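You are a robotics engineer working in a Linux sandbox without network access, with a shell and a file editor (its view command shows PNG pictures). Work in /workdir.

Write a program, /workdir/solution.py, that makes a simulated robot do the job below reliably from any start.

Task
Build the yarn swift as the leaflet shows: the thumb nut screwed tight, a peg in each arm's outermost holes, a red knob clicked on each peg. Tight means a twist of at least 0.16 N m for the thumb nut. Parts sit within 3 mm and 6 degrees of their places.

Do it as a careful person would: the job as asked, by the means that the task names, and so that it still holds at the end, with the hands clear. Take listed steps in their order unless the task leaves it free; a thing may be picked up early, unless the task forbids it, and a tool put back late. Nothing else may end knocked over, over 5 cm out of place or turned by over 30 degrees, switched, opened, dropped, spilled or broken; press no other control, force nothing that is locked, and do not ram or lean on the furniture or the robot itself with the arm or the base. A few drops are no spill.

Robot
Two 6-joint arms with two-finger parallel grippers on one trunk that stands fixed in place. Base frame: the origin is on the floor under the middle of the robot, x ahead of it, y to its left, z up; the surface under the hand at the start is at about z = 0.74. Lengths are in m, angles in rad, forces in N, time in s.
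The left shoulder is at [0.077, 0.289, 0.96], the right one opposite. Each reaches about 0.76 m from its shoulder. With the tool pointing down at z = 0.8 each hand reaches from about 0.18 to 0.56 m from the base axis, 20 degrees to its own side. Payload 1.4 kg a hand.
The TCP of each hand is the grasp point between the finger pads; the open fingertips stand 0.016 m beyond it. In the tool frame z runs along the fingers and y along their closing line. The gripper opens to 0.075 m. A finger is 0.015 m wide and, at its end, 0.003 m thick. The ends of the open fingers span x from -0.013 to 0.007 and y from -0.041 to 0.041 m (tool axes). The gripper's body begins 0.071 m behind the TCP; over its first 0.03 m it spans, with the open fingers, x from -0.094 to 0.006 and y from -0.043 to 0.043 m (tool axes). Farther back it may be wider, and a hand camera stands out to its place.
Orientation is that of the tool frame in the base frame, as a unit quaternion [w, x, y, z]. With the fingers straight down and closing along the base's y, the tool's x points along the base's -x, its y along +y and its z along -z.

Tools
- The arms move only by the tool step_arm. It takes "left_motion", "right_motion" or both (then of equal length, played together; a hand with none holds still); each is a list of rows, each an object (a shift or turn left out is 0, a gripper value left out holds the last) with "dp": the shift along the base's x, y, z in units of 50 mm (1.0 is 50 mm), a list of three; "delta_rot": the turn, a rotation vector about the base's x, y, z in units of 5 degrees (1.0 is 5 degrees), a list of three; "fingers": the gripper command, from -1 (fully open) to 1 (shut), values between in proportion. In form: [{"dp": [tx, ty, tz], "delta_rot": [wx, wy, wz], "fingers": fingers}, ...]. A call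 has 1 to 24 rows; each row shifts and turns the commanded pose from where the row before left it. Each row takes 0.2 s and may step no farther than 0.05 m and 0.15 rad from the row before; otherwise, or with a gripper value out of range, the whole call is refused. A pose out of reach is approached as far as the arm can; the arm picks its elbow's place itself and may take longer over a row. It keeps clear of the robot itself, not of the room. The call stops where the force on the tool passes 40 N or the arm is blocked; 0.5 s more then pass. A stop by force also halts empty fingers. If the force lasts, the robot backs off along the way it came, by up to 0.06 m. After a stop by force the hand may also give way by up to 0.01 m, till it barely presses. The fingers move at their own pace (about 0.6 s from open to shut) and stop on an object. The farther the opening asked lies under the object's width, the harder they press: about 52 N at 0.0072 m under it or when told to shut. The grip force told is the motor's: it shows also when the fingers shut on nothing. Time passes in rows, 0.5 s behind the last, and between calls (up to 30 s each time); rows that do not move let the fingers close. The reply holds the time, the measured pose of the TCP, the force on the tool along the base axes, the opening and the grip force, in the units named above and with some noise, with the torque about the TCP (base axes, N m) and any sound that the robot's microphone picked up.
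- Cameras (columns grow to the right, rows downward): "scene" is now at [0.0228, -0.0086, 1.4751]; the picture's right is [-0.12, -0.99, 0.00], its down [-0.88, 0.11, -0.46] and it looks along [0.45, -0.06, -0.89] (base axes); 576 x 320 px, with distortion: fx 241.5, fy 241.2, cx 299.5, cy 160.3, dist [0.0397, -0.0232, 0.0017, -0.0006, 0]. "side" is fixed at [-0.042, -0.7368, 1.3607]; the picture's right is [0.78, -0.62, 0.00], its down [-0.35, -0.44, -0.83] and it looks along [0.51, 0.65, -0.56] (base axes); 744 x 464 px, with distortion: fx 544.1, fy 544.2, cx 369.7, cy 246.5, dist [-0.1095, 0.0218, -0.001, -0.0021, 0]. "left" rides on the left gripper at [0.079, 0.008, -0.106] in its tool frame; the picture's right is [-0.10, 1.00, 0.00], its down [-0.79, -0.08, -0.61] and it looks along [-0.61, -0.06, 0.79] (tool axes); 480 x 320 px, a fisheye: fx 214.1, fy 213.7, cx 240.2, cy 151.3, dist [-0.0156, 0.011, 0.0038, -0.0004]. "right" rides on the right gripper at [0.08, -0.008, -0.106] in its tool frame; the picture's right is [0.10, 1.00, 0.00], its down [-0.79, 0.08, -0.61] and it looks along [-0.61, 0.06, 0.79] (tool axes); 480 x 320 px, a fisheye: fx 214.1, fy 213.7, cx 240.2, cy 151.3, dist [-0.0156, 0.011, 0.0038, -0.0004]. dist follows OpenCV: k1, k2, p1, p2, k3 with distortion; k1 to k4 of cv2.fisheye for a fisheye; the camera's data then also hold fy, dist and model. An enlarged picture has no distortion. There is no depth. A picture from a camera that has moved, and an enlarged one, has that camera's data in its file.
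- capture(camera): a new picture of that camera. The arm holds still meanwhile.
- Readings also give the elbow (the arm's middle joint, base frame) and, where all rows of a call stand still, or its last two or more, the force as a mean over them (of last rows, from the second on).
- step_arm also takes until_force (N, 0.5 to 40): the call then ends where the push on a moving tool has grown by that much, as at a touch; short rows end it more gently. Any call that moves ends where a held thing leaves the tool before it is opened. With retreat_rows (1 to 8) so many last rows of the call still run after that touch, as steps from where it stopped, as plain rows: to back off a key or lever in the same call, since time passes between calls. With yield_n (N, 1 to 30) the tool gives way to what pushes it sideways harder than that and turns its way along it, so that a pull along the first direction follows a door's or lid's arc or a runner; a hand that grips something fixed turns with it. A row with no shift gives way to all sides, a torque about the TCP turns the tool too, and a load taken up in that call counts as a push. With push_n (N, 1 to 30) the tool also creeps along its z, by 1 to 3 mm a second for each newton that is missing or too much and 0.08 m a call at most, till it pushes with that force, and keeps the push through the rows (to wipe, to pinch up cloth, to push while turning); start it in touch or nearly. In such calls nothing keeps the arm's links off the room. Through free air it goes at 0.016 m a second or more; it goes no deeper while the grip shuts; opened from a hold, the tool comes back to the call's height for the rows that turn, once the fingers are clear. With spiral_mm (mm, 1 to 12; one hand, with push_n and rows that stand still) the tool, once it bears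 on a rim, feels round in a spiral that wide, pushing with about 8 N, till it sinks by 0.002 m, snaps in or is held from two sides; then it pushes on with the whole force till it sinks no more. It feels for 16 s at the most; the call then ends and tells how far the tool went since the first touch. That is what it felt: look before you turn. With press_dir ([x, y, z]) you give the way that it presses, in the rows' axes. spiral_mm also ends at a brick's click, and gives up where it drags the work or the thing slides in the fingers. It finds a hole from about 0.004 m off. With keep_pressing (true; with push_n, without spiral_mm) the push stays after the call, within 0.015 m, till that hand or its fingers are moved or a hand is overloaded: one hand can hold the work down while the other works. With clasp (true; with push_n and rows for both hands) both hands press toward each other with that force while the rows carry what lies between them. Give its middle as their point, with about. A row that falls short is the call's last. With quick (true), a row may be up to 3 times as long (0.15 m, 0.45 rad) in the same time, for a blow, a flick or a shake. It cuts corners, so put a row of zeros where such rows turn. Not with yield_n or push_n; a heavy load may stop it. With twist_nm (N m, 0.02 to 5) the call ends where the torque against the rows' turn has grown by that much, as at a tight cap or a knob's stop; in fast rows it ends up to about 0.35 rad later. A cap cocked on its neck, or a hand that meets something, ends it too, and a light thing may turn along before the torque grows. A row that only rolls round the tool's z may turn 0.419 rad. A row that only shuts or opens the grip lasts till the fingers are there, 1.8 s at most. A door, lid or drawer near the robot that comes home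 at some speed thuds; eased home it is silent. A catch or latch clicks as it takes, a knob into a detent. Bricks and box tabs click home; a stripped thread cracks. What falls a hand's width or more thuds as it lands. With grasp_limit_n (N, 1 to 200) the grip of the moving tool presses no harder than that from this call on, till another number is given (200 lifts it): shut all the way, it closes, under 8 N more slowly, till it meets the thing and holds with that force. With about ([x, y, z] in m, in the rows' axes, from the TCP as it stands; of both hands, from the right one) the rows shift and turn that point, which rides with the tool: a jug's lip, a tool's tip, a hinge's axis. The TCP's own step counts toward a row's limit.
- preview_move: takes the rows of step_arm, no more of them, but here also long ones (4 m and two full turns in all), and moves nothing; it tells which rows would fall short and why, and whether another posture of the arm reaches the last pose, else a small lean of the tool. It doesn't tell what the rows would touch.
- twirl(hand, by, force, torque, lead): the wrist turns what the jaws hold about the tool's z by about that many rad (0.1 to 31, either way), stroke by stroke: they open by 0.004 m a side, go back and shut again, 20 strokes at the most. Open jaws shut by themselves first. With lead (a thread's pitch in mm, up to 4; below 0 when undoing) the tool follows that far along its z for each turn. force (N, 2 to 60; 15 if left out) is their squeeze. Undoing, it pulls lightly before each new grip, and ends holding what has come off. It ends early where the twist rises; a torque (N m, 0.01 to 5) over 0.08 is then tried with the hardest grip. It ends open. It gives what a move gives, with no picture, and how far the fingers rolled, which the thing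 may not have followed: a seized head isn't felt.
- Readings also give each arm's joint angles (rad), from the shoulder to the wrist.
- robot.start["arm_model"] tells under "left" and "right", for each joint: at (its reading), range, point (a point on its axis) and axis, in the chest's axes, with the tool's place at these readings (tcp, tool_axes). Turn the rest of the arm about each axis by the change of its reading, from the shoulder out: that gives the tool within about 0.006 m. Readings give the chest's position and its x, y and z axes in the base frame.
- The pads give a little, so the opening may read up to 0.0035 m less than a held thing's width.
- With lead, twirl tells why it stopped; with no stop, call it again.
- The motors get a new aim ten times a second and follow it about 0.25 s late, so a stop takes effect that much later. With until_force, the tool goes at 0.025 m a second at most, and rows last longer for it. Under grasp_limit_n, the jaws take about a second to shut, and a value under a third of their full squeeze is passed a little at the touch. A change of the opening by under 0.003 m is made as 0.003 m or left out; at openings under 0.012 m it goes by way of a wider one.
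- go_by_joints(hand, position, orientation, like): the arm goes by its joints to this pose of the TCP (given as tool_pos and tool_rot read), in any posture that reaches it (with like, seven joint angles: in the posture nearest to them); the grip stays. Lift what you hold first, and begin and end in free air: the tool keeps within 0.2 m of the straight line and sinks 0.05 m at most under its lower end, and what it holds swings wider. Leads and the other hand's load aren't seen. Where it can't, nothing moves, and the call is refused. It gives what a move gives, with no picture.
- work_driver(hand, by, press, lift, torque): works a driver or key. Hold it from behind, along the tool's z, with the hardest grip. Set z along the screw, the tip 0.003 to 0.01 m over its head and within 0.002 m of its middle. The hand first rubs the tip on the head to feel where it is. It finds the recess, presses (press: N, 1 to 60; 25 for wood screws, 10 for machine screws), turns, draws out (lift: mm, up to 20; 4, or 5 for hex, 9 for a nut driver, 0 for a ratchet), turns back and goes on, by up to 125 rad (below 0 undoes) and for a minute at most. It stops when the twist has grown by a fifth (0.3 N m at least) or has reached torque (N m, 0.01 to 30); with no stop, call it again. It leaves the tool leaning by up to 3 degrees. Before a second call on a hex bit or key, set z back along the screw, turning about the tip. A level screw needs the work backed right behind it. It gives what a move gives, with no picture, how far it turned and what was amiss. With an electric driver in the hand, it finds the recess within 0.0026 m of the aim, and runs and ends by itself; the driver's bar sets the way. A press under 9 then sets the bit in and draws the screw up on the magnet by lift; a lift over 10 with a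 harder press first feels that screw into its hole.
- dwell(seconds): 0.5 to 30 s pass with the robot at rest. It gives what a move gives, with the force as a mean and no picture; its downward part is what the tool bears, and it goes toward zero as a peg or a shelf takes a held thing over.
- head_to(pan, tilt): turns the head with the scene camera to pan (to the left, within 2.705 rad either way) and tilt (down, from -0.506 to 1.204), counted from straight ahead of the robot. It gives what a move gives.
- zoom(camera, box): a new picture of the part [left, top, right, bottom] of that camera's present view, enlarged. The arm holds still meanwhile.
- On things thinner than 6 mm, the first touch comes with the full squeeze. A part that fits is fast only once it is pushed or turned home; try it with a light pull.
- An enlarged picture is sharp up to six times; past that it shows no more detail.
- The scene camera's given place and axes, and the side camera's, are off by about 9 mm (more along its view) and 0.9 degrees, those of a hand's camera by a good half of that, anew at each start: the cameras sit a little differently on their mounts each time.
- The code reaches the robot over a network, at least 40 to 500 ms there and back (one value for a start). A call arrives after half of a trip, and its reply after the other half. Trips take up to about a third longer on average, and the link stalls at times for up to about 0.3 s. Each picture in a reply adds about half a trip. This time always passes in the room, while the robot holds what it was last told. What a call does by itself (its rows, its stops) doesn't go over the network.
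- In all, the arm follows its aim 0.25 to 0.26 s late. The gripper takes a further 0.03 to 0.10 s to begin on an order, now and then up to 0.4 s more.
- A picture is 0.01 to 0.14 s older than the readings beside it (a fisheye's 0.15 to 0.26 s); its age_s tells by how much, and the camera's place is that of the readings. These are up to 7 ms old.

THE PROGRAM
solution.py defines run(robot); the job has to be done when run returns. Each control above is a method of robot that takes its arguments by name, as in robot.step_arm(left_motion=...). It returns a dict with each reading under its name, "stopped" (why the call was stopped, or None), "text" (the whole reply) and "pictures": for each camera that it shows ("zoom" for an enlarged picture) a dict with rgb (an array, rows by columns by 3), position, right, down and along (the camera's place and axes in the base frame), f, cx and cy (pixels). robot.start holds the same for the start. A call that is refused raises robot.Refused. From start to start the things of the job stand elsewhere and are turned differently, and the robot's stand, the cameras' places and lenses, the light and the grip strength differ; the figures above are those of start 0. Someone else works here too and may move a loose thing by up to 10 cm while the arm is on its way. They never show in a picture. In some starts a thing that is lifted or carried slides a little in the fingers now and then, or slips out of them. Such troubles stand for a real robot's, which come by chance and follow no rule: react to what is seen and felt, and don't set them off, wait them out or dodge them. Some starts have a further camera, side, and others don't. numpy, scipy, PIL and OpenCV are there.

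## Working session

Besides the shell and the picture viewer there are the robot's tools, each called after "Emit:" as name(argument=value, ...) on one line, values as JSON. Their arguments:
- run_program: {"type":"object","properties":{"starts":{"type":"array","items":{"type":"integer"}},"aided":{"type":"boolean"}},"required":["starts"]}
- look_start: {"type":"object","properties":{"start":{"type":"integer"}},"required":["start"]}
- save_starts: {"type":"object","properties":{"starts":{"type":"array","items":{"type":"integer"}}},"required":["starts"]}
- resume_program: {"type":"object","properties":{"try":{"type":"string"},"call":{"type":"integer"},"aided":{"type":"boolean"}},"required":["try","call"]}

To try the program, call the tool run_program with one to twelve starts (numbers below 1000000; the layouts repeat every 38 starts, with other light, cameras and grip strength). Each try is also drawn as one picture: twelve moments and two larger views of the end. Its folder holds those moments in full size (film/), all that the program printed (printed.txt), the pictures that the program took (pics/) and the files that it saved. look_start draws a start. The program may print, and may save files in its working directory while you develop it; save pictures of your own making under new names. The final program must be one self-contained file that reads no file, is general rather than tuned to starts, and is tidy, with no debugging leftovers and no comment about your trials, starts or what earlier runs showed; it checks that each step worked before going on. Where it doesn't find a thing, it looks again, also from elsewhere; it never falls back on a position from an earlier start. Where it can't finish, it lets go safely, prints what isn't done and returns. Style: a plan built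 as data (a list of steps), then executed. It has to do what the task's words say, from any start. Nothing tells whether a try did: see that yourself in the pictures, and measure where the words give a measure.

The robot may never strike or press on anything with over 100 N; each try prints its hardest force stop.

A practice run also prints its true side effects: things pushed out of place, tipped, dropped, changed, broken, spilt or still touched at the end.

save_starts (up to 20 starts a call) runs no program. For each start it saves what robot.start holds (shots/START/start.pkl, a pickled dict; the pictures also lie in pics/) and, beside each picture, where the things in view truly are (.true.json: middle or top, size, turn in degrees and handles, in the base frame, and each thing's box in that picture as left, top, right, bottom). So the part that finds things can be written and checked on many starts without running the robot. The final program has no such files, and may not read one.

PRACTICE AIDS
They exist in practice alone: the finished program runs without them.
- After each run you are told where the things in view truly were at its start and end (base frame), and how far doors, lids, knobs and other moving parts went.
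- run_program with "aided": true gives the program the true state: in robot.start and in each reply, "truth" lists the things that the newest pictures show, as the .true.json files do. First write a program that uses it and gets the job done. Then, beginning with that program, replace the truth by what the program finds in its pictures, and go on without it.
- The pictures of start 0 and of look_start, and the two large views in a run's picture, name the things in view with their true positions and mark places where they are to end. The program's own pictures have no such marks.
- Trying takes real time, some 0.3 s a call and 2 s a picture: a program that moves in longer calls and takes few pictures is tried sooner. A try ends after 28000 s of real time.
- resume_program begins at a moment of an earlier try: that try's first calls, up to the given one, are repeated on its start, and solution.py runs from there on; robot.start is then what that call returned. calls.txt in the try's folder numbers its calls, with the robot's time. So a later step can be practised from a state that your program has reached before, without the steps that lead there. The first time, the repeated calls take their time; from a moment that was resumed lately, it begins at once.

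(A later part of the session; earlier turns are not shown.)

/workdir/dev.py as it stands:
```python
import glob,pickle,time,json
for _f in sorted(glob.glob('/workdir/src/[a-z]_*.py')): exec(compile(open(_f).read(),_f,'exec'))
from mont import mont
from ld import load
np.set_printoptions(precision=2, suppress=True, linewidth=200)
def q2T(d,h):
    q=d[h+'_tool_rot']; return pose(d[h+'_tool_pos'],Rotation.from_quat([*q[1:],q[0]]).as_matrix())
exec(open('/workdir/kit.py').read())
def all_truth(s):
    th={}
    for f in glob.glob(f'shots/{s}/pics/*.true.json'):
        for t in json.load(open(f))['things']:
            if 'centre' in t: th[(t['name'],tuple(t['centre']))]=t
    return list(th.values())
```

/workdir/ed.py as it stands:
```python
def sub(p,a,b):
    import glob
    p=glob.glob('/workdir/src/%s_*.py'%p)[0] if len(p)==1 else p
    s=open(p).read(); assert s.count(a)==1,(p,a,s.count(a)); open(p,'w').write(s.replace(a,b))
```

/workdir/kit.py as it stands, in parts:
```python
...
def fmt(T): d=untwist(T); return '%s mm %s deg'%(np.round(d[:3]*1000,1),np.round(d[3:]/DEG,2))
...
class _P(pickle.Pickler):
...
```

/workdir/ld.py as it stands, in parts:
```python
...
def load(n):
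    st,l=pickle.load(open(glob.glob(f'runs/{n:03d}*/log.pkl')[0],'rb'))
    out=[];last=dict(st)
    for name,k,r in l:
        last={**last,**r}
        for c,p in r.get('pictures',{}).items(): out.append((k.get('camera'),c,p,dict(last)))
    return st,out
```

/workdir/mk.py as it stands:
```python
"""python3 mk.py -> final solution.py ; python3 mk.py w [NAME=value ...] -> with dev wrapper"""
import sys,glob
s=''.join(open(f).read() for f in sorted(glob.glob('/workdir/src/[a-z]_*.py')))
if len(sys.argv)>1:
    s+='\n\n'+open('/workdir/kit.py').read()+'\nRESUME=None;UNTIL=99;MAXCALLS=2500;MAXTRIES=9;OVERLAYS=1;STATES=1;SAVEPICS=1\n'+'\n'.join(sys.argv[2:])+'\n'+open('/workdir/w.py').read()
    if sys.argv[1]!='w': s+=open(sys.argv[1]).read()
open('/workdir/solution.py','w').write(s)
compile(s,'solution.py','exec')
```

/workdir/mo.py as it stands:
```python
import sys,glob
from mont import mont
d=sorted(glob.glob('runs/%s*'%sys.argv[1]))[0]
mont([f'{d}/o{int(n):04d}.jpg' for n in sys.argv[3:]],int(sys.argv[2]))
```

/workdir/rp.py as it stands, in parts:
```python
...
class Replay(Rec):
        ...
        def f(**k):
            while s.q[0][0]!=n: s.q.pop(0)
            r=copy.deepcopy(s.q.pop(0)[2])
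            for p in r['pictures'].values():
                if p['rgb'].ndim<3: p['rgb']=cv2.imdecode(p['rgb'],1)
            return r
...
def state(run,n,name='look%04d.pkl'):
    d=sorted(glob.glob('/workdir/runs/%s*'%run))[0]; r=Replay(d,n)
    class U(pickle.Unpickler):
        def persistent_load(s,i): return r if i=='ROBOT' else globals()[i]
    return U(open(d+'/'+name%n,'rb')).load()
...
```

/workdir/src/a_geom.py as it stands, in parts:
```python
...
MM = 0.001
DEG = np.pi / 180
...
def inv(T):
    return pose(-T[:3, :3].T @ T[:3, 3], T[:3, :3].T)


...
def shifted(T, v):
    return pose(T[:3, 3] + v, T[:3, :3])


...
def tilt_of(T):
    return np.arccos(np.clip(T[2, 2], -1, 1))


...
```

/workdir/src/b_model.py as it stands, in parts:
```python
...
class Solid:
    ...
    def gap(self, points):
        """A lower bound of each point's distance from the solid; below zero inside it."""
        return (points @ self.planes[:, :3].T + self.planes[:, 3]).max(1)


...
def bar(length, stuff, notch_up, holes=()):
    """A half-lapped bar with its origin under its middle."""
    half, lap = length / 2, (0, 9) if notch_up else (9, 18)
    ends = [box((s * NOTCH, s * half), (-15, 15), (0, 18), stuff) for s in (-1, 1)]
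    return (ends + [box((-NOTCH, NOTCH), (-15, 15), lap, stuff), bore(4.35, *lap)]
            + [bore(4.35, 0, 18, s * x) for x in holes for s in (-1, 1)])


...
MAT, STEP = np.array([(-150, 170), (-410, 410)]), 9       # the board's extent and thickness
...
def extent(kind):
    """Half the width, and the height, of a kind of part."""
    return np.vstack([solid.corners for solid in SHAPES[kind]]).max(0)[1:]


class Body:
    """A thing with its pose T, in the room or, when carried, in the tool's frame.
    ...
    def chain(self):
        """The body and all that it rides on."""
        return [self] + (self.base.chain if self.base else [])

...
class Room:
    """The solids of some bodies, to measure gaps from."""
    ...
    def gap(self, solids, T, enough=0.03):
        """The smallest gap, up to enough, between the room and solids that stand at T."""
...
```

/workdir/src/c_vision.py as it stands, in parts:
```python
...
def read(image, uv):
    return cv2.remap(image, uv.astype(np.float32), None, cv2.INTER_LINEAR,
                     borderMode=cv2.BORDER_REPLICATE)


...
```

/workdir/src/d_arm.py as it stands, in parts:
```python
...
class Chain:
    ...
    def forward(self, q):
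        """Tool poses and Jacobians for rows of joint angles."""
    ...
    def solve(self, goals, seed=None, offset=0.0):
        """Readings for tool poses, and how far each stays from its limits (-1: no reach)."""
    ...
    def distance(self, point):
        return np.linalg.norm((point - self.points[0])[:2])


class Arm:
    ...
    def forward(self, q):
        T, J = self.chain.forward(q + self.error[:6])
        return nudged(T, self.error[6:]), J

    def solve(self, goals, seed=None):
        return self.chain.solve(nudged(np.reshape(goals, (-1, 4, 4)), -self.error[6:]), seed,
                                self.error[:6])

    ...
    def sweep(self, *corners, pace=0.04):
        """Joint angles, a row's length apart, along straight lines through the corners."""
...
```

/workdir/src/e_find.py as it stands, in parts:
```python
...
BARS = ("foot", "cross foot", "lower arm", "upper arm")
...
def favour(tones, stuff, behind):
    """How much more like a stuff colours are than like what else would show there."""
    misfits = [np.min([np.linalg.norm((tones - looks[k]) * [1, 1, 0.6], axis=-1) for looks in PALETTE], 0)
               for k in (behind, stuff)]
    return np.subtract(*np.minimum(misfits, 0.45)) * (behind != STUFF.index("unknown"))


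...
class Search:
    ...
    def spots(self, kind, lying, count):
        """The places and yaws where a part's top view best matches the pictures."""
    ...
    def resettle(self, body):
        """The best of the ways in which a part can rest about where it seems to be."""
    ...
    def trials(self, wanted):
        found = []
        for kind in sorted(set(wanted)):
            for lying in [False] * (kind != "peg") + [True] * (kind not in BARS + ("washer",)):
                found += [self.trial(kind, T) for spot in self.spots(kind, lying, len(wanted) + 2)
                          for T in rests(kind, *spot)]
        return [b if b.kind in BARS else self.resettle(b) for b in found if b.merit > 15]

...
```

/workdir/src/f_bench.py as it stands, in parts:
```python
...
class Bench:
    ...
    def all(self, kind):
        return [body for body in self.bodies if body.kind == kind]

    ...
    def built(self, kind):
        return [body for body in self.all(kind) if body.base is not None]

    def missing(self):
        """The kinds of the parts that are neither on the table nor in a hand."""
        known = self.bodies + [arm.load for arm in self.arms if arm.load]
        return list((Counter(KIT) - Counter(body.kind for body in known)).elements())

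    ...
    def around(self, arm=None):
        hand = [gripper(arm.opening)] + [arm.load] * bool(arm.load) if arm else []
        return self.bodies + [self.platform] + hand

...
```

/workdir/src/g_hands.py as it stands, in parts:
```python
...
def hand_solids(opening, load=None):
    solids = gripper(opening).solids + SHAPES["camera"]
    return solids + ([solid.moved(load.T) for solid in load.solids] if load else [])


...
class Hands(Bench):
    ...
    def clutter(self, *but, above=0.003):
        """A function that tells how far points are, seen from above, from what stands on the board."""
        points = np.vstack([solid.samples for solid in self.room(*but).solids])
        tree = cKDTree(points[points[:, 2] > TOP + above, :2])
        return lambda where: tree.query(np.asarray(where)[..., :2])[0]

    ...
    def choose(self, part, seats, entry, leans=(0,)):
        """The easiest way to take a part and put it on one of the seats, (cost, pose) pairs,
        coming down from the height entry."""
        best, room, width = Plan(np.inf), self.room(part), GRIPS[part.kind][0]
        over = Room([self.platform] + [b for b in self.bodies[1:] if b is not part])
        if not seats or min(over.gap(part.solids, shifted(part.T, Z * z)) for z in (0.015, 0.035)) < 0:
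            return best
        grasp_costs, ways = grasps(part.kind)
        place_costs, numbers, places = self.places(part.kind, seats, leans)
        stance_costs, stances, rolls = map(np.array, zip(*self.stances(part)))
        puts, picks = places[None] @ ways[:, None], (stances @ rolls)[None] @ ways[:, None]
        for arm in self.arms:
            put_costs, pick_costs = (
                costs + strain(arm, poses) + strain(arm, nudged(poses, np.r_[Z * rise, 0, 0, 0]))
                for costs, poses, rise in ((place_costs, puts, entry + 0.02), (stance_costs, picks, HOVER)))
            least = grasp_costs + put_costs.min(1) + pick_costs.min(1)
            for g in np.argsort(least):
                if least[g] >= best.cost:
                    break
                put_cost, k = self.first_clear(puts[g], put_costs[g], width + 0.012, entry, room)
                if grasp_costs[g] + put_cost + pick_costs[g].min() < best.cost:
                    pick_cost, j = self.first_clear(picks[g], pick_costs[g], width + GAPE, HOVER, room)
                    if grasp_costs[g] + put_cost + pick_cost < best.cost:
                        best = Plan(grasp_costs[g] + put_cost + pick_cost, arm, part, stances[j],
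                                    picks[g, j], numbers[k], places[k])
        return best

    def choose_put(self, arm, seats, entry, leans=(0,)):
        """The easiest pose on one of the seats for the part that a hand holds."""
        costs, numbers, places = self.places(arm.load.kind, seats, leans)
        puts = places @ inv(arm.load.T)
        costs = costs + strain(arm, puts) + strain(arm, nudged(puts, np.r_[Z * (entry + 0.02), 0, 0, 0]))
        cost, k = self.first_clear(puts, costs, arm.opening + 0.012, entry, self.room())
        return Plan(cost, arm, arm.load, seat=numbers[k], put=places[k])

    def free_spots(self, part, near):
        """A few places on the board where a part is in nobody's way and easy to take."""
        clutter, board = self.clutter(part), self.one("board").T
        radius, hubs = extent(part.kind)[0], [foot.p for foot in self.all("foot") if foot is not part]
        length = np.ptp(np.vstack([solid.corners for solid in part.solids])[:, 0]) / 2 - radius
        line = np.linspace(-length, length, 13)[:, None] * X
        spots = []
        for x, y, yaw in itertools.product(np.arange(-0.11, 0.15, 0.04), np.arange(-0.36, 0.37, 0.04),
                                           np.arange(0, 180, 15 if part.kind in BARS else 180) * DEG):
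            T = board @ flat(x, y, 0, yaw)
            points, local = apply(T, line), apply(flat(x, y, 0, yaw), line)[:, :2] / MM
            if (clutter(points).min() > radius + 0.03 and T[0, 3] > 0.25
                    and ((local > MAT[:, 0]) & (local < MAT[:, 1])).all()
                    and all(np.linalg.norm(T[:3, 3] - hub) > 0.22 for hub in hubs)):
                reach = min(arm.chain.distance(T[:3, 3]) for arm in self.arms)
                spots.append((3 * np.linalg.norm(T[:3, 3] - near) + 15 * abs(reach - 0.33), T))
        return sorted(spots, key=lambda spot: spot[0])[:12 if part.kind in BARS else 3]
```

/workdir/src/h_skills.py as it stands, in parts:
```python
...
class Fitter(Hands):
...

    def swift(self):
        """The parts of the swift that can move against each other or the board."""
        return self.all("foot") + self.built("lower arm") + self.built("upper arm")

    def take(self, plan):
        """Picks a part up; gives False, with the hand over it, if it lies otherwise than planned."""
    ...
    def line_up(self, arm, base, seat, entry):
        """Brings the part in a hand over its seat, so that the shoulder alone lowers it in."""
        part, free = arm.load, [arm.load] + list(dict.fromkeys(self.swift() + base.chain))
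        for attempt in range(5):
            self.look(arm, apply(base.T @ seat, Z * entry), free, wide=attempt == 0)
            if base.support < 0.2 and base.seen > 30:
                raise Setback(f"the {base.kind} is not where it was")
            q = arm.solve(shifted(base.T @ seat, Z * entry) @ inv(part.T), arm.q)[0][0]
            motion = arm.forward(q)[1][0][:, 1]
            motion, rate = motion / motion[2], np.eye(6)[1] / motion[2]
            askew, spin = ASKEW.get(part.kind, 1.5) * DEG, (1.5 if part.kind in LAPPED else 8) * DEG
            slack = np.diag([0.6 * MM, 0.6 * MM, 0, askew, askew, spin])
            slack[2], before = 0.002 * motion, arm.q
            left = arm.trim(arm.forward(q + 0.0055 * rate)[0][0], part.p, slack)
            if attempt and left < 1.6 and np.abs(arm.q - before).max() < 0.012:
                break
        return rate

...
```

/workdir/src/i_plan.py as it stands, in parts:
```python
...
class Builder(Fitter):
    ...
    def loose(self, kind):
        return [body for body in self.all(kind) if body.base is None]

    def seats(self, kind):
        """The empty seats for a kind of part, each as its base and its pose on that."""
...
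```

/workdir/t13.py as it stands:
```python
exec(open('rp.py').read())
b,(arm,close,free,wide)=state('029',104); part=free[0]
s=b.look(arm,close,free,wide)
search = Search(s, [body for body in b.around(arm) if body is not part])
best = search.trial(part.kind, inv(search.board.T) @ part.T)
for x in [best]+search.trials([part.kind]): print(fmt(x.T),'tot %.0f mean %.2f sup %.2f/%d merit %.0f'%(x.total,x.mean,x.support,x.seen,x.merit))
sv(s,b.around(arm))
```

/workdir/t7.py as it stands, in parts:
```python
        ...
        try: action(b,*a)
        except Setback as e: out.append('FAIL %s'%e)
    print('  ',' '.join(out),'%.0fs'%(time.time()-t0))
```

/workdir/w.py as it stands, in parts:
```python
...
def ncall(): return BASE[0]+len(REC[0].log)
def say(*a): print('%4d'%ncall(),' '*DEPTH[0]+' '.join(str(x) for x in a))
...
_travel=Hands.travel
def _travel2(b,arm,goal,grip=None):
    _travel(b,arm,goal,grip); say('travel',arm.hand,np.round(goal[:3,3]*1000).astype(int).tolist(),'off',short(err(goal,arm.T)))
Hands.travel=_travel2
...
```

View /workdir/tmp/m.png

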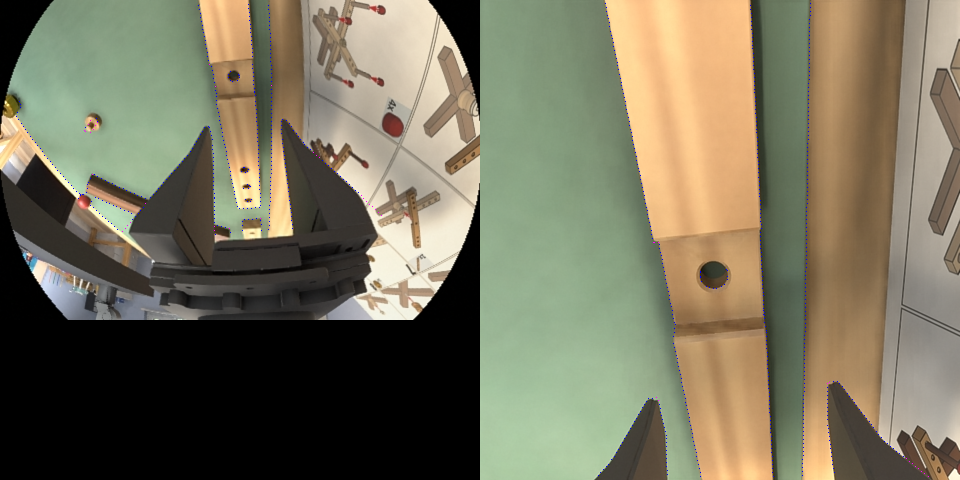

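```bash
cd /workdir && python3 - <<'E'
from ed import sub
sub('e','''        gains = favour(tones, stuff, behind)[depth < far - 0.001]
        total = gains.sum() * (step * np.linalg.norm(corners.mean(0)) / view.f[0] / MM) ** 2
        return total, gains.sum() / max(len(gains), 20)
''','''        shown = depth < far - 0.001
        gains = favour(tones, stuff, behind)[shown]
        return gains @ (step * depth[shown] / view.f[0] / MM) ** 2, gains.sum() / max(len(gains), 20)
''')
sub('f','''        if part.kind not in BARS:
            best = search.resettle(best)
        if part.kind in BARS or best.support < 0.4 or best.total < 15:
            best = max([best] + search.trials([part.kind]), key=lambda body: body.merit)
''','''        if part.kind not in BARS:
            best = search.resettle(best)
            if best.support < 0.4 or best.total < 15:
                best = max([best] + search.trials([part.kind]), key=lambda body: body.merit)
        elif best.support < 0.85:
            best = max([best] + search.trials([part.kind]), key=lambda bar: bar.support * min(bar.seen, 150))
''')
E
python3 t13.py; python3 mk.py w MAXTRIES=2 "RESUME=('029_start15',101)"; head -3 runs/029_start15/calls.txt; tail -3 runs/029_start15/calls.txt
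```

```text
[532.3 232.6 749. ] mm [  0.     0.   -90.45] deg tot 1590 mean 0.31 sup 0.99/384 merit 2051
[532.3 232.6 749. ] mm [ 0.   -0.   89.55] deg tot 1591 mean 0.31 sup 0.99/384 merit 2056
[530.9  37.6 749. ] mm [ 0.   -0.   89.56] deg tot 857 mean 0.24 sup 0.64/237 merit 807
[533. 319. 749.] mm [ 0.   -0.   89.54] deg tot 1620 mean 0.32 sup 0.69/369 merit 1597
1 1.2 s head_to
2 3.1 s step_arm
3 4.9 s step_arm
109 184.3 s step_arm
110 185.7 s step_arm
111 189.8 s step_arm
```

Emit:
resume_program(try="029_start15", call=101, aided=true)

```text
start 15: the program ran to its end; ended at 220 s after 33 calls; force stops 0; side effects: sw arm is still touched; picture: runs/030_start15/film.png
truly, at the start (base frame, m): cross foot middle [0.455, 0.295, 0.758], turned -88.0 degrees; swift spacer middle [0.236, 0.201, 0.766], turned 20.0 degrees; thrust washer middle [0.375, 0.21, 0.76], turned -90.0 degrees; swift arm middle [0.525, 0.235, 0.758], turned -90.0 degrees; swift arm middle [0.525, -0.195, 0.758], turned -90.0 degrees; swift peg middle [0.44, -0.212, 0.796], turned -90.0 degrees; swift peg middle [0.44, -0.257, 0.796], turned -90.0 degrees; swift peg middle [0.44, -0.302, 0.796], turned -90.0 degrees; swift peg middle [0.44, -0.347, 0.796], turned -90.0 degrees; thumb nut middle [0.254, 0.266, 0.758], turned 10.0 degrees; peg knob middle [0.479, -0.308, 0.759], turned -159.0 degrees; peg knob middle [0.442, -0.151, 0.759], turned 90.0 degrees; peg knob middle [0.243, 0.061, 0.759], turned 115.0 degrees; peg knob middle [0.327, -0.133, 0.759], turned -34.0 degrees; swift foot middle [0.385, 0.02, 0.794], turned -45.0 degrees; swift project board middle [0.395, 0.02, 0.753], turned -90.0 degrees
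truly, at the end (base frame, m): cross foot middle [0.382, 0.023, 0.758], turned -138.0 degrees; swift spacer middle [0.381, 0.023, 0.784], turned -15.0 degrees; thrust washer middle [0.381, 0.023, 0.804], turned -125.0 degrees; swift arm middle [0.381, 0.023, 0.816], turned -50.0 degrees; swift arm middle [0.227, -0.391, 1.011], turned 166.0 degrees; swift peg middle [0.44, -0.212, 0.796], turned -90.0 degrees; swift peg middle [0.44, -0.257, 0.796], turned -90.0 degrees; swift peg middle [0.44, -0.302, 0.796], turned -90.0 degrees; swift peg middle [0.44, -0.347, 0.796], turned -90.0 degrees; thumb nut middle [0.254, 0.266, 0.758], turned 10.0 degrees; peg knob middle [0.479, -0.308, 0.759], turned -159.0 degrees; peg knob middle [0.442, -0.151, 0.759], turned 90.0 degrees; peg knob middle [0.243, 0.061, 0.759], turned 115.0 degrees; peg knob middle [0.327, -0.133, 0.759], turned -34.0 degrees; red jumper middle [0.433, -0.649, 0.767], its own corners (two of the hem, then the upper outer ends) [[0.442, -0.556, 0.745], [0.486, -0.761, 0.742], [0.423, -0.67, 0.741], [0.411, -0.657, 0.741]], the middle of its top edge [0.505, -0.673, 0.742], 15% lying open; swift foot middle [0.381, 0.023, 0.794], turned -48.0 degrees
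-0.5 -0.8 0.2] -> [0.4 -0.7 1.9 -0.7 -0.7 1.8] left 1.0
 114   look [-0.4 -0.3 0.6 0.1 0 -0.2] board 1.00 | lower arm [0.1 0 -0.3 -0.1 0.2 0.1] 0.87/202 E[7,-2,2]y-1t0/0 | foot [0 0 0 0 0 0] 0.00/0 E[6,-1,0]y-1t0/0
 114   trim 0 x [0.6 -0.4 1.6 -0.8 -0.8 1.9] -> [0.6 -0.4 1.6 -0.8 -0.8 1.9] left 0.8
 115  soft  short of goal [0 0.4 1.1 0 0.1 0] F [-6.1 4.5 -1.3] tz -0.01 open 0.0297
 115  slide_down left  
 116   soft  short of goal [0.6 -0.5 2.3 -0.5 -0.1 -0.2] F [5.7 -5.8 -2.6] tz -0.07 open 0.0297
 117   soft  short of goal [1.8 0.2 -3.0 -0.2 -0.3 0] F [1.9 -1.1 3.9] tz 0.05 open 0.0297
 117   -> slide_down True
 117  let_go left 0.044
 118   grip 0.043 ->0.0427
 121  look [1.1 -0.2 -0.4 0.1 -0.1 0.3] board 0.98 | foot [-0.1 0.1 0 0 0 0.2] 0.76/38 E[7,-1,0]y-1t0/0 | lower arm [0.1 -0.4 0.1 0.3 0.3 0.3] 1.00/278 E[7,-2,0]y-0t0/0
#### done: put the arm with its notch up on the bolt 20 calls
== checkpoint real 59s call 121
 121 take <c4.0 right upper arm@[529, -198, 749] pitch 16 along 27 roll 0 tilt 0>
 122  travel left [250, 360, 1020] off [2.7 -0.7 -3.4 -1.4 1.3 -0.4]
 123  travel right [529, -173, 819] off [0.4 1.9 1.0 0.2 0.2 -0.1]
 123  inspect right upper arm@[529, -198, 749]
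 125   look [3.4 2.1 2.9 -0.4 0.1 -0.2] board 0.65 | upper arm [-0.8 0.2 0 0 0 -0.4] 0.83/245 E[4,-3,0]y-1t0/0
 127  trim 1 x [1.8 2.5 -0.5 -0.2 -0.3 0.3] -> [-0.2 -0.6 -0.9 -0.3 0.2 -0.1] left 0.6
 128  grip 0.000 ->0.0297
 128  forget upper arm@[529, -198, 749]
 129  -> take True
 129 insert right lower arm@[393, 24, 807] 
lap the other arm over it: the right hand finds no clear way
 129 recover
 130  soft  short of goal [1.2 0 2.2 0.2 -0.2 0.1] F [0.9 0.1 -1.3] tz -0.02 open 0.0297
== checkpoint real 77s call 131
 131 put_aside right
 131  set_down right 
lap the other arm over it: there is no place to set the upper arm down
 131 recover
 132  soft  short of goal [-0.4 1.4 1.2 0.3 0.1 0.1] F [-2.9 -0.3 -2.9] tz -0.01 open 0.0297
 133 give_up
 133  put_aside right
 133   set_down right 
 134  travel right [250, -380, 1020] off [-6 16 -4 5 2 -8]
Not done: lap the other arm over it; put the thumb nut on the bolt; screw the thumb nut tight; push peg 1 into an outermost hole; push peg 2 into an outermost hole; push peg 3 into an outermost hole; push peg 4 into an outermost hole; click knob 1 onto a peg; click knob 2 onto a peg; click knob 3 onto a peg; click knob 4 onto a peg; turn the arms into line with the feet; take the hands away and check the swift
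total calls 134 real 87s
```

```bash
cd /workdir && cut -c1-230 runs/030_start15/printed.txt | head -22; python3 mo.py 030 1 111 114
python3 - <<'E'
from ed import sub
sub('/workdir/w.py','''    _travel(b,arm,goal,grip); say(''','''    pre=io.BytesIO(); _P(pre).dump((b,(arm,goal,grip)))
    try: _travel(b,arm,goal,grip)
    except Setback: open('travel%04d.pkl'%ncall(),'wb').write(pre.getvalue()); raise
    say(''')
E
cat > t13.py <<'E'
exec(open('rp.py').read())
b,_=state('030',131,'state_%d.pkl'); arm=b.arms[1]; base,seat=b.seats('upper arm')[0]
plan=b.choose_put(arm,[(0,base.T@seat)],.023); goal=shifted(plan.put,Z*.043)@inv(arm.load.T); print(fmt(arm.T@arm.load.T),fmt(plan.put))
q=arm.solve(goal)[0][0]; print(arm.q,q)
solids=hand_solids(arm.opening,arm.load)
things=b.around()+[Body('leaflet',b.bodies[0].T)]
for T in arm.forward(arm.sweep(q,pace=.03))[0]:
    print(fmt(T@arm.load.T),[(x.kind,round(g*1000)) for x in things for g in [Room([x]).gap(solids,T)] if g<.03])
E
python3 t13.py
```

```text
 101 take <c7.5 left lower arm@[532, 233, 749] pitch 8 along 25 roll 0 tilt 0>
 102  travel left [532, 210, 819] off [-2.5 -5.2 1.2 0 0.1 -0.4]
 102  inspect left lower arm@[532, 233, 749]
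 104   look [2.6 2.7 1.7 0 -0.3 0.2] board 0.95 | lower arm [-0.4 -0.1 0 0 0 0.1] 0.99/381 E[7,-2,0]y-0t0/0
 106  trim 1 x [0.3 -0.1 -4.2 -0.1 0.1 -0.4] -> [-1.2 -0.4 -0.1 -0.2 0.2 0] left 0.6
 107  grip 0.000 ->0.0297
 107  forget lower arm@[532, 233, 749]
 108  -> take True
 108 insert left foot@[393, 23, 749] 
 109  travel left [409, 7, 879] off [-1.8 1.6 3.9 -0.1 0.4 0.4]
 109  line_up left foot@[393, 23, 749]  0.032
 111   look [-0.9 -0.8 -2.0 0 0.6 -0.5] board 0.90 | lower arm [-0.5 -0.2 -0.8 0 0 0.3] 0.90/344 E[7,-2,1]y-1t0/0 | foot [0.8 -1.3 0 0 0 -0.4] 0.00/0 E[6,-1,0]y-1t0/0
 113   trim 2 x [1.0 2.4 -8.2 -0.5 -0.8 0.2] -> [0.4 -0.7 1.9 -0.7 -0.7 1.8] left 1.0
 114   look [-0.4 -0.3 0.6 0.1 0 -0.2] board 1.00 | lower arm [0.1 0 -0.3 -0.1 0.2 0.1] 0.87/202 E[7,-2,2]y-1t0/0 | foot [0 0 0 0 0 0] 0.00/0 E[6,-1,0]y-1t0/0
 114   trim 0 x [0.6 -0.4 1.6 -0.8 -0.8 1.9] -> [0.6 -0.4 1.6 -0.8 -0.8 1.9] left 0.8
 115  soft  short of goal [0 0.4 1.1 0 0.1 0] F [-6.1 4.5 -1.3] tz -0.01 open 0.0297
 115  slide_down left  
 116   soft  short of goal [0.6 -0.5 2.3 -0.5 -0.1 -0.2] F [5.7 -5.8 -2.6] tz -0.07 open 0.0297
 117   soft  short of goal [1.8 0.2 -3.0 -0.2 -0.3 0] F [1.9 -1.1 3.9] tz 0.05 open 0.0297
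 117   -> slide_down True
 117  let_go left 0.044
 118   grip 0.043 ->0.0427
[ 525.7 -200.8  841.7] mm [ 0.38  2.02 89.32] deg [393.   24.5 807.1] mm [ 0.41 -0.16 44.62] deg
[ 0.25  0.89  0.99  1.2   1.26 -1.28] [0.77 0.77 1.18 0.88 1.5  0.02]
[ 515.3 -177.7  843.2] mm [-0.42  3.05 84.54] deg [('lower arm', 14)]
[ 503.8 -154.   844.6] mm [-1.13  3.68 79.67] deg [('peg', 20), ('peg', 14), ('peg', 26), ('peg', 18), ('lower arm', 15)]
[ 491.1 -129.6  845.8] mm [-1.69  3.93 74.75] deg [('peg', 17), ('peg', 12), ('peg', 14), ('lower arm', 16)]
[ 477.3 -104.8  846.9] mm [-2.05  3.84 69.77] deg [('peg', 21), ('peg', 14), ('peg', 16), ('lower arm', 17)]
[462.4 -79.5 847.8] mm [-2.17  3.45 64.76] deg [('peg', 22), ('lower arm', 19)]
[446.5 -53.8 848.4] mm [-2.01  2.8  59.73] deg [('lower arm', 20)]
[429.6 -27.8 849. ] mm [-1.54  1.95 54.69] deg [('lower arm', 22)]
[411.7  -1.7 849.5] mm [-0.74  0.94 49.65] deg [('foot', 13), ('lower arm', 24)]
[393.   24.5 850.1] mm [ 0.41 -0.16 44.62] deg [('foot', 12), ('lower arm', 24)]
```

View /workdir/tmp/m.png

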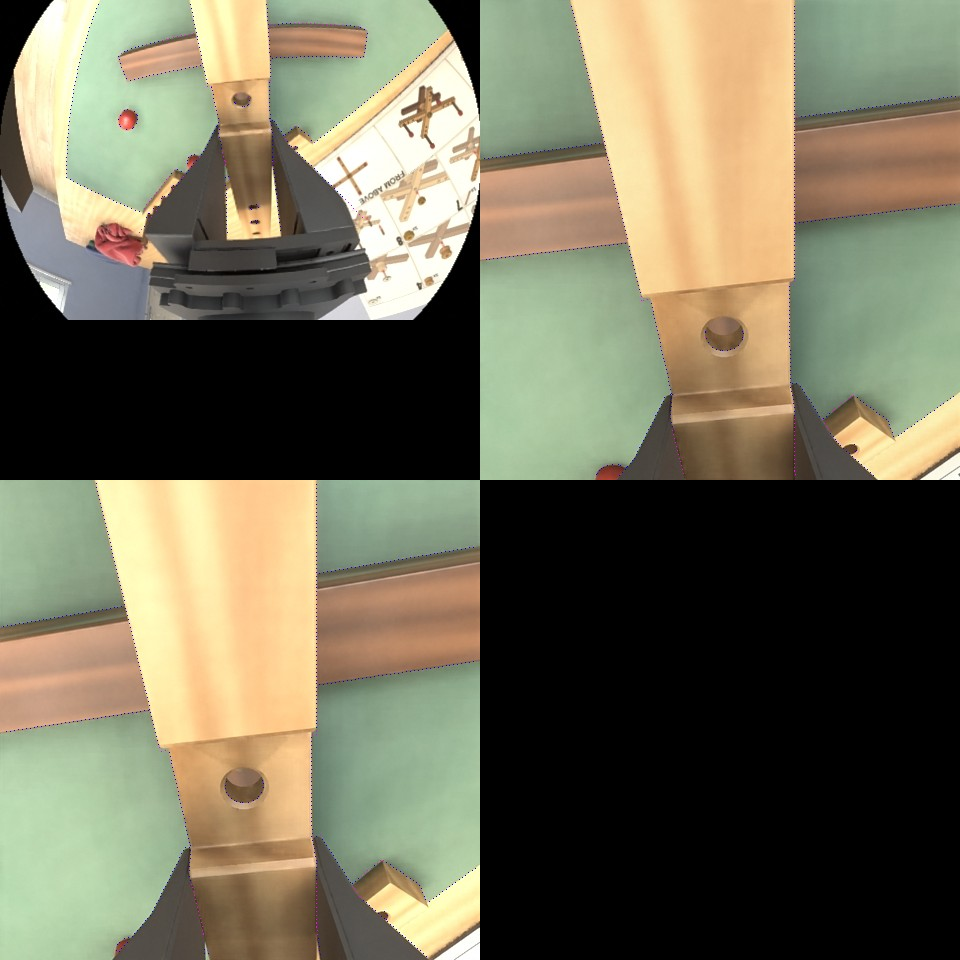

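```bash
cd /workdir && python3 - <<'E'
from ed import sub
sub('h','free, wide=attempt == 0)','free,\n                      wide=attempt == 0 or part.kind in BARS)')
sub('g','''        over = Room([self.platform] + [b for b in self.bodies[1:] if b is not part])
        if not seats or min(over.gap(part.solids, shifted(part.T, Z * z)) for z in (0.015, 0.035)) < 0:
            return best
''','''        above = Room([self.platform] + [body for body in self.swift()[1:] if body is not part])
        if not seats or above.gap(part.solids, shifted(part.T, Z * (0.066 - extent(part.kind)[1] / 2))) < 0.006:
            return best
''')
sub('h','''    def swift(self):
        """The parts of the swift that can move against each other or the board."""
        return self.all("foot") + self.built("lower arm") + self.built("upper arm")

''','')
sub('f','''    def missing(self):''','''    def swift(self):
        """The parts of the swift that can move against each other or the board."""
        return self.all("foot") + self.built("lower arm") + self.built("upper arm")

    def missing(self):''')
sub('g','''            if (clutter(points).min() > radius + 0.03 and T[0, 3] > 0.25
                    and ((local > MAT[:, 0]) & (local < MAT[:, 1])).all()
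                    and all(np.linalg.norm(T[:3, 3] - hub) > 0.22 for hub in hubs)):
                reach = min(arm.chain.distance(T[:3, 3]) for arm in self.arms)
                spots.append((3 * np.linalg.norm(T[:3, 3] - near) + 15 * abs(reach - 0.33), T))
''','''            gap = clutter(points).min() - radius
            if gap > 0.014 and T[0, 3] > 0.25 and ((local > MAT[:, 0]) & (local < MAT[:, 1])).all():
                reach = min(arm.chain.distance(T[:3, 3]) for arm in self.arms)
                spots.append((3 * np.linalg.norm(T[:3, 3] - near) + 15 * abs(reach - 0.33)
                              + 100 * max(0, 0.035 - gap)
                              + sum(40 * max(0, 0.23 - np.linalg.norm(T[:3, 3] - hub)) for hub in hubs), T))
''')
sub('/workdir/t7.py',"except Setback as e: out.append('FAIL %s'%e)","except Setback as e: out.append('FAIL %s %s'%(e,[(np.round((x.p-b.bodies[0].p)*1000),round(tilt_of(x.T)/DEG)) for x in b.loose(a[0])])); break")
E
python3 mk.py w MAXTRIES=2 "RESUME=('029_start15',101)"
export OMP_NUM_THREADS=1 OPENBLAS_NUM_THREADS=1; nohup python3 t7.py 2 6 7 8 11 12 19 15 9 > tmp/t7a.txt 2>&1 &
```

```text
(no output)
```

Emit:
resume_program(try="029_start15", call=101, aided=true)

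```text
start 15: the program ran to its end; ended at 799 s after 378 calls; force stops 0; side effects: none; picture: runs/031_start15/film.png
truly, at the start (base frame, m): cross foot middle [0.455, 0.295, 0.758], turned -88.0 degrees; swift spacer middle [0.236, 0.201, 0.766], turned 20.0 degrees; thrust washer middle [0.375, 0.21, 0.76], turned -90.0 degrees; swift arm middle [0.525, 0.235, 0.758], turned -90.0 degrees; swift arm middle [0.525, -0.195, 0.758], turned -90.0 degrees; swift peg middle [0.44, -0.212, 0.796], turned -90.0 degrees; swift peg middle [0.44, -0.257, 0.796], turned -90.0 degrees; swift peg middle [0.44, -0.302, 0.796], turned -90.0 degrees; swift peg middle [0.44, -0.347, 0.796], turned -90.0 degrees; thumb nut middle [0.254, 0.266, 0.758], turned 10.0 degrees; peg knob middle [0.479, -0.308, 0.759], turned -159.0 degrees; peg knob middle [0.442, -0.151, 0.759], turned 90.0 degrees; peg knob middle [0.243, 0.061, 0.759], turned 115.0 degrees; peg knob middle [0.327, -0.133, 0.759], turned -34.0 degrees; swift foot middle [0.385, 0.02, 0.794], turned -45.0 degrees; swift project board middle [0.395, 0.02, 0.753], turned -90.0 degrees
truly, at the end (base frame, m): cross foot middle [0.406, 0.013, 0.758], turned -68.0 degrees; swift spacer middle [0.406, 0.012, 0.784], turned 57.0 degrees; thrust washer middle [0.406, 0.012, 0.804], turned -55.0 degrees; swift arm middle [0.406, 0.012, 0.816], turned -70.0 degrees; swift arm middle [0.406, 0.012, 0.816], turned -160.0 degrees; swift peg middle [0.46, -0.138, 0.854], turned -85.0 degrees; swift peg middle [0.255, -0.044, 0.853], turned -56.0 degrees; swift peg middle [0.28, -0.177, 0.756], turned -24.0 degrees; swift peg middle [0.295, 0.252, 0.756], turned 133.0 degrees; thumb nut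 middle [0.406, 0.013, 0.836], turned 27.0 degrees; peg knob middle [0.479, -0.308, 0.759], turned -159.0 degrees; peg knob middle [0.442, -0.151, 0.759], turned 90.0 degrees; peg knob middle [0.243, 0.061, 0.759], turned 115.0 degrees; peg knob middle [0.327, -0.133, 0.759], turned -34.0 degrees; red jumper middle [0.433, -0.649, 0.767], its own corners (two of the hem, then the upper outer ends) [[0.442, -0.556, 0.745], [0.486, -0.761, 0.742], [0.423, -0.67, 0.741], [0.411, -0.657, 0.741]], the middle of its top edge [0.505, -0.673, 0.742], 15% lying open
ight upper arm@[411, 10, 807]  0.015
 451   look [0 -0.3 -0.8 -0.1 -0.2 0.1] board 0.98 | peg [1.7 0.1 -1.6 -0.1 -0.7 0.1] 0.97/96 E[10,3,-5]t1/1 | foot [-0.3 0.5 0 0 0 -0.7] 0.73/52 E[5,-4,0]y89t0/0 | lower arm [0.4 0.5 0.1 0 0.2 -2.3] 0.87/23 E[5,-3,0]y89t1/0 | upper arm [0.5 -0.4 0.2 0.3 -0.1 -1.6] 0.93/283 E[5,-3,0]y-1t1/0
 456   trim 5 x [4.3 5.3 4.9 0.9 -0.6 -1.5] -> [-0.2 0.2 -0.3 -0.3 0.3 -1.2] left 0.4
 457   look [-0.5 0.2 -0.2 0 0.2 0.1] board 1.00 | peg [-0.1 0 0.3 0 0 0] 1.00/53 E[10,3,-5]t2/1 | foot [0.1 -0.4 0 0 0 0.8] 0.90/29 E[5,-4,0]y-90t0/0 | lower arm [-0.3 -0.2 -0.2 0.1 -0.1 0.1] 0.00/0 E[5,-3,0]y90t1/0 | upper arm [-0.1 0.3 -0.2 -0.2 0 0] 0.88/165 E[5,-3,0]y-0t1/0
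 463   trim 6 x [0.7 0.1 -0.4 -0.4 0.3 -1.3] -> [-0.8 -0.8 -0.8 -0.5 0.6 -1.4] left 1.3
 464  soft  short of goal [-0.6 -1.2 -7.8 -0.8 0.5 -0.1] F [-1.5 -2.3 1.1] tz 0.01 open 0.0125
 464  press_peg right  
 465   soft  short of goal [-4.2 1.7 -9.0 -1.3 0.5 0.4] F [-4.3 -9.5 -0.9] tz -0.03 open 0.0125
 466   push 5 short of goal [-3.8 1.8 -5.6 -1.0 0.3 0.3] F [-3.5 -6.7 4.0] tz 0.03 open 0.0125
 467   push 9 short of goal [-3.3 1.8 -3.6 -0.7 0.1 0.4] F [-0.5 -1.1 8.5] tz 0.05 open 0.0125
 468   soft  short of goal [-1.9 1.6 -1.8 0 0.2 0.3] F [3.8 8.2 0.9] tz 0.04 open 0.0125
 468   -> press_peg True
 468  let_go right 0.045
 469   grip 0.026 ->0.0255
 472  look [-0.3 0.1 0.4 0 0 0.1] board 0.87 | foot [-0.4 0.2 0 0 0 -0.1] 1.00/26 E[5,-4,0]y-90t0/0 | lower arm [0.1 0.5 0.1 -0.1 -0.2 0] 0.76/34 E[5,-3,0]y90t1/0 | upper arm [0.4 -0.1 0.2 -0.2 0.1 0.2] 0.84/261 E[5,-3,0]y-0t1/0 | peg [-0.6 -0.1 1.8 0 1.0 0.2] 0.07/137 E[62,-92,101]t0/90
 472  forget peg@[357, 159, 812]
push peg 3 into an outermost hole: the peg is not seen in its place
 472 recover
 473  soft  short of goal [0 0.1 0.4 0.1 -0.1 0] F [1.5 3.2 0.4] tz 0.00 open 0.0255
 474  grip 0.040 ->0.0396
== checkpoint real 1103s call 475
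 475 survey
 476  travel right [250, -380, 1020] off [4.5 0.8 -1.3 0.3 0.7 0.3]
 479  find 0.55 | peg@[303, -137, 756] t90 0.96 E[4,-1,0]t90/90 | peg@[269, 222, 756] t89 0.93 E[7,0,0]t90/90 
 479 relocate peg@[303, -137, 756]
push peg 3 into an outermost hole: no hand can take the peg
 479 recover
 479 give_up
Not done: push peg 3 into an outermost hole; push peg 4 into an outermost hole; click knob 1 onto a peg; click knob 2 onto a peg; click knob 3 onto a peg; click knob 4 onto a peg; turn the arms into line with the feet; take the hands away and check the swift
total calls 479 real 1116s
```

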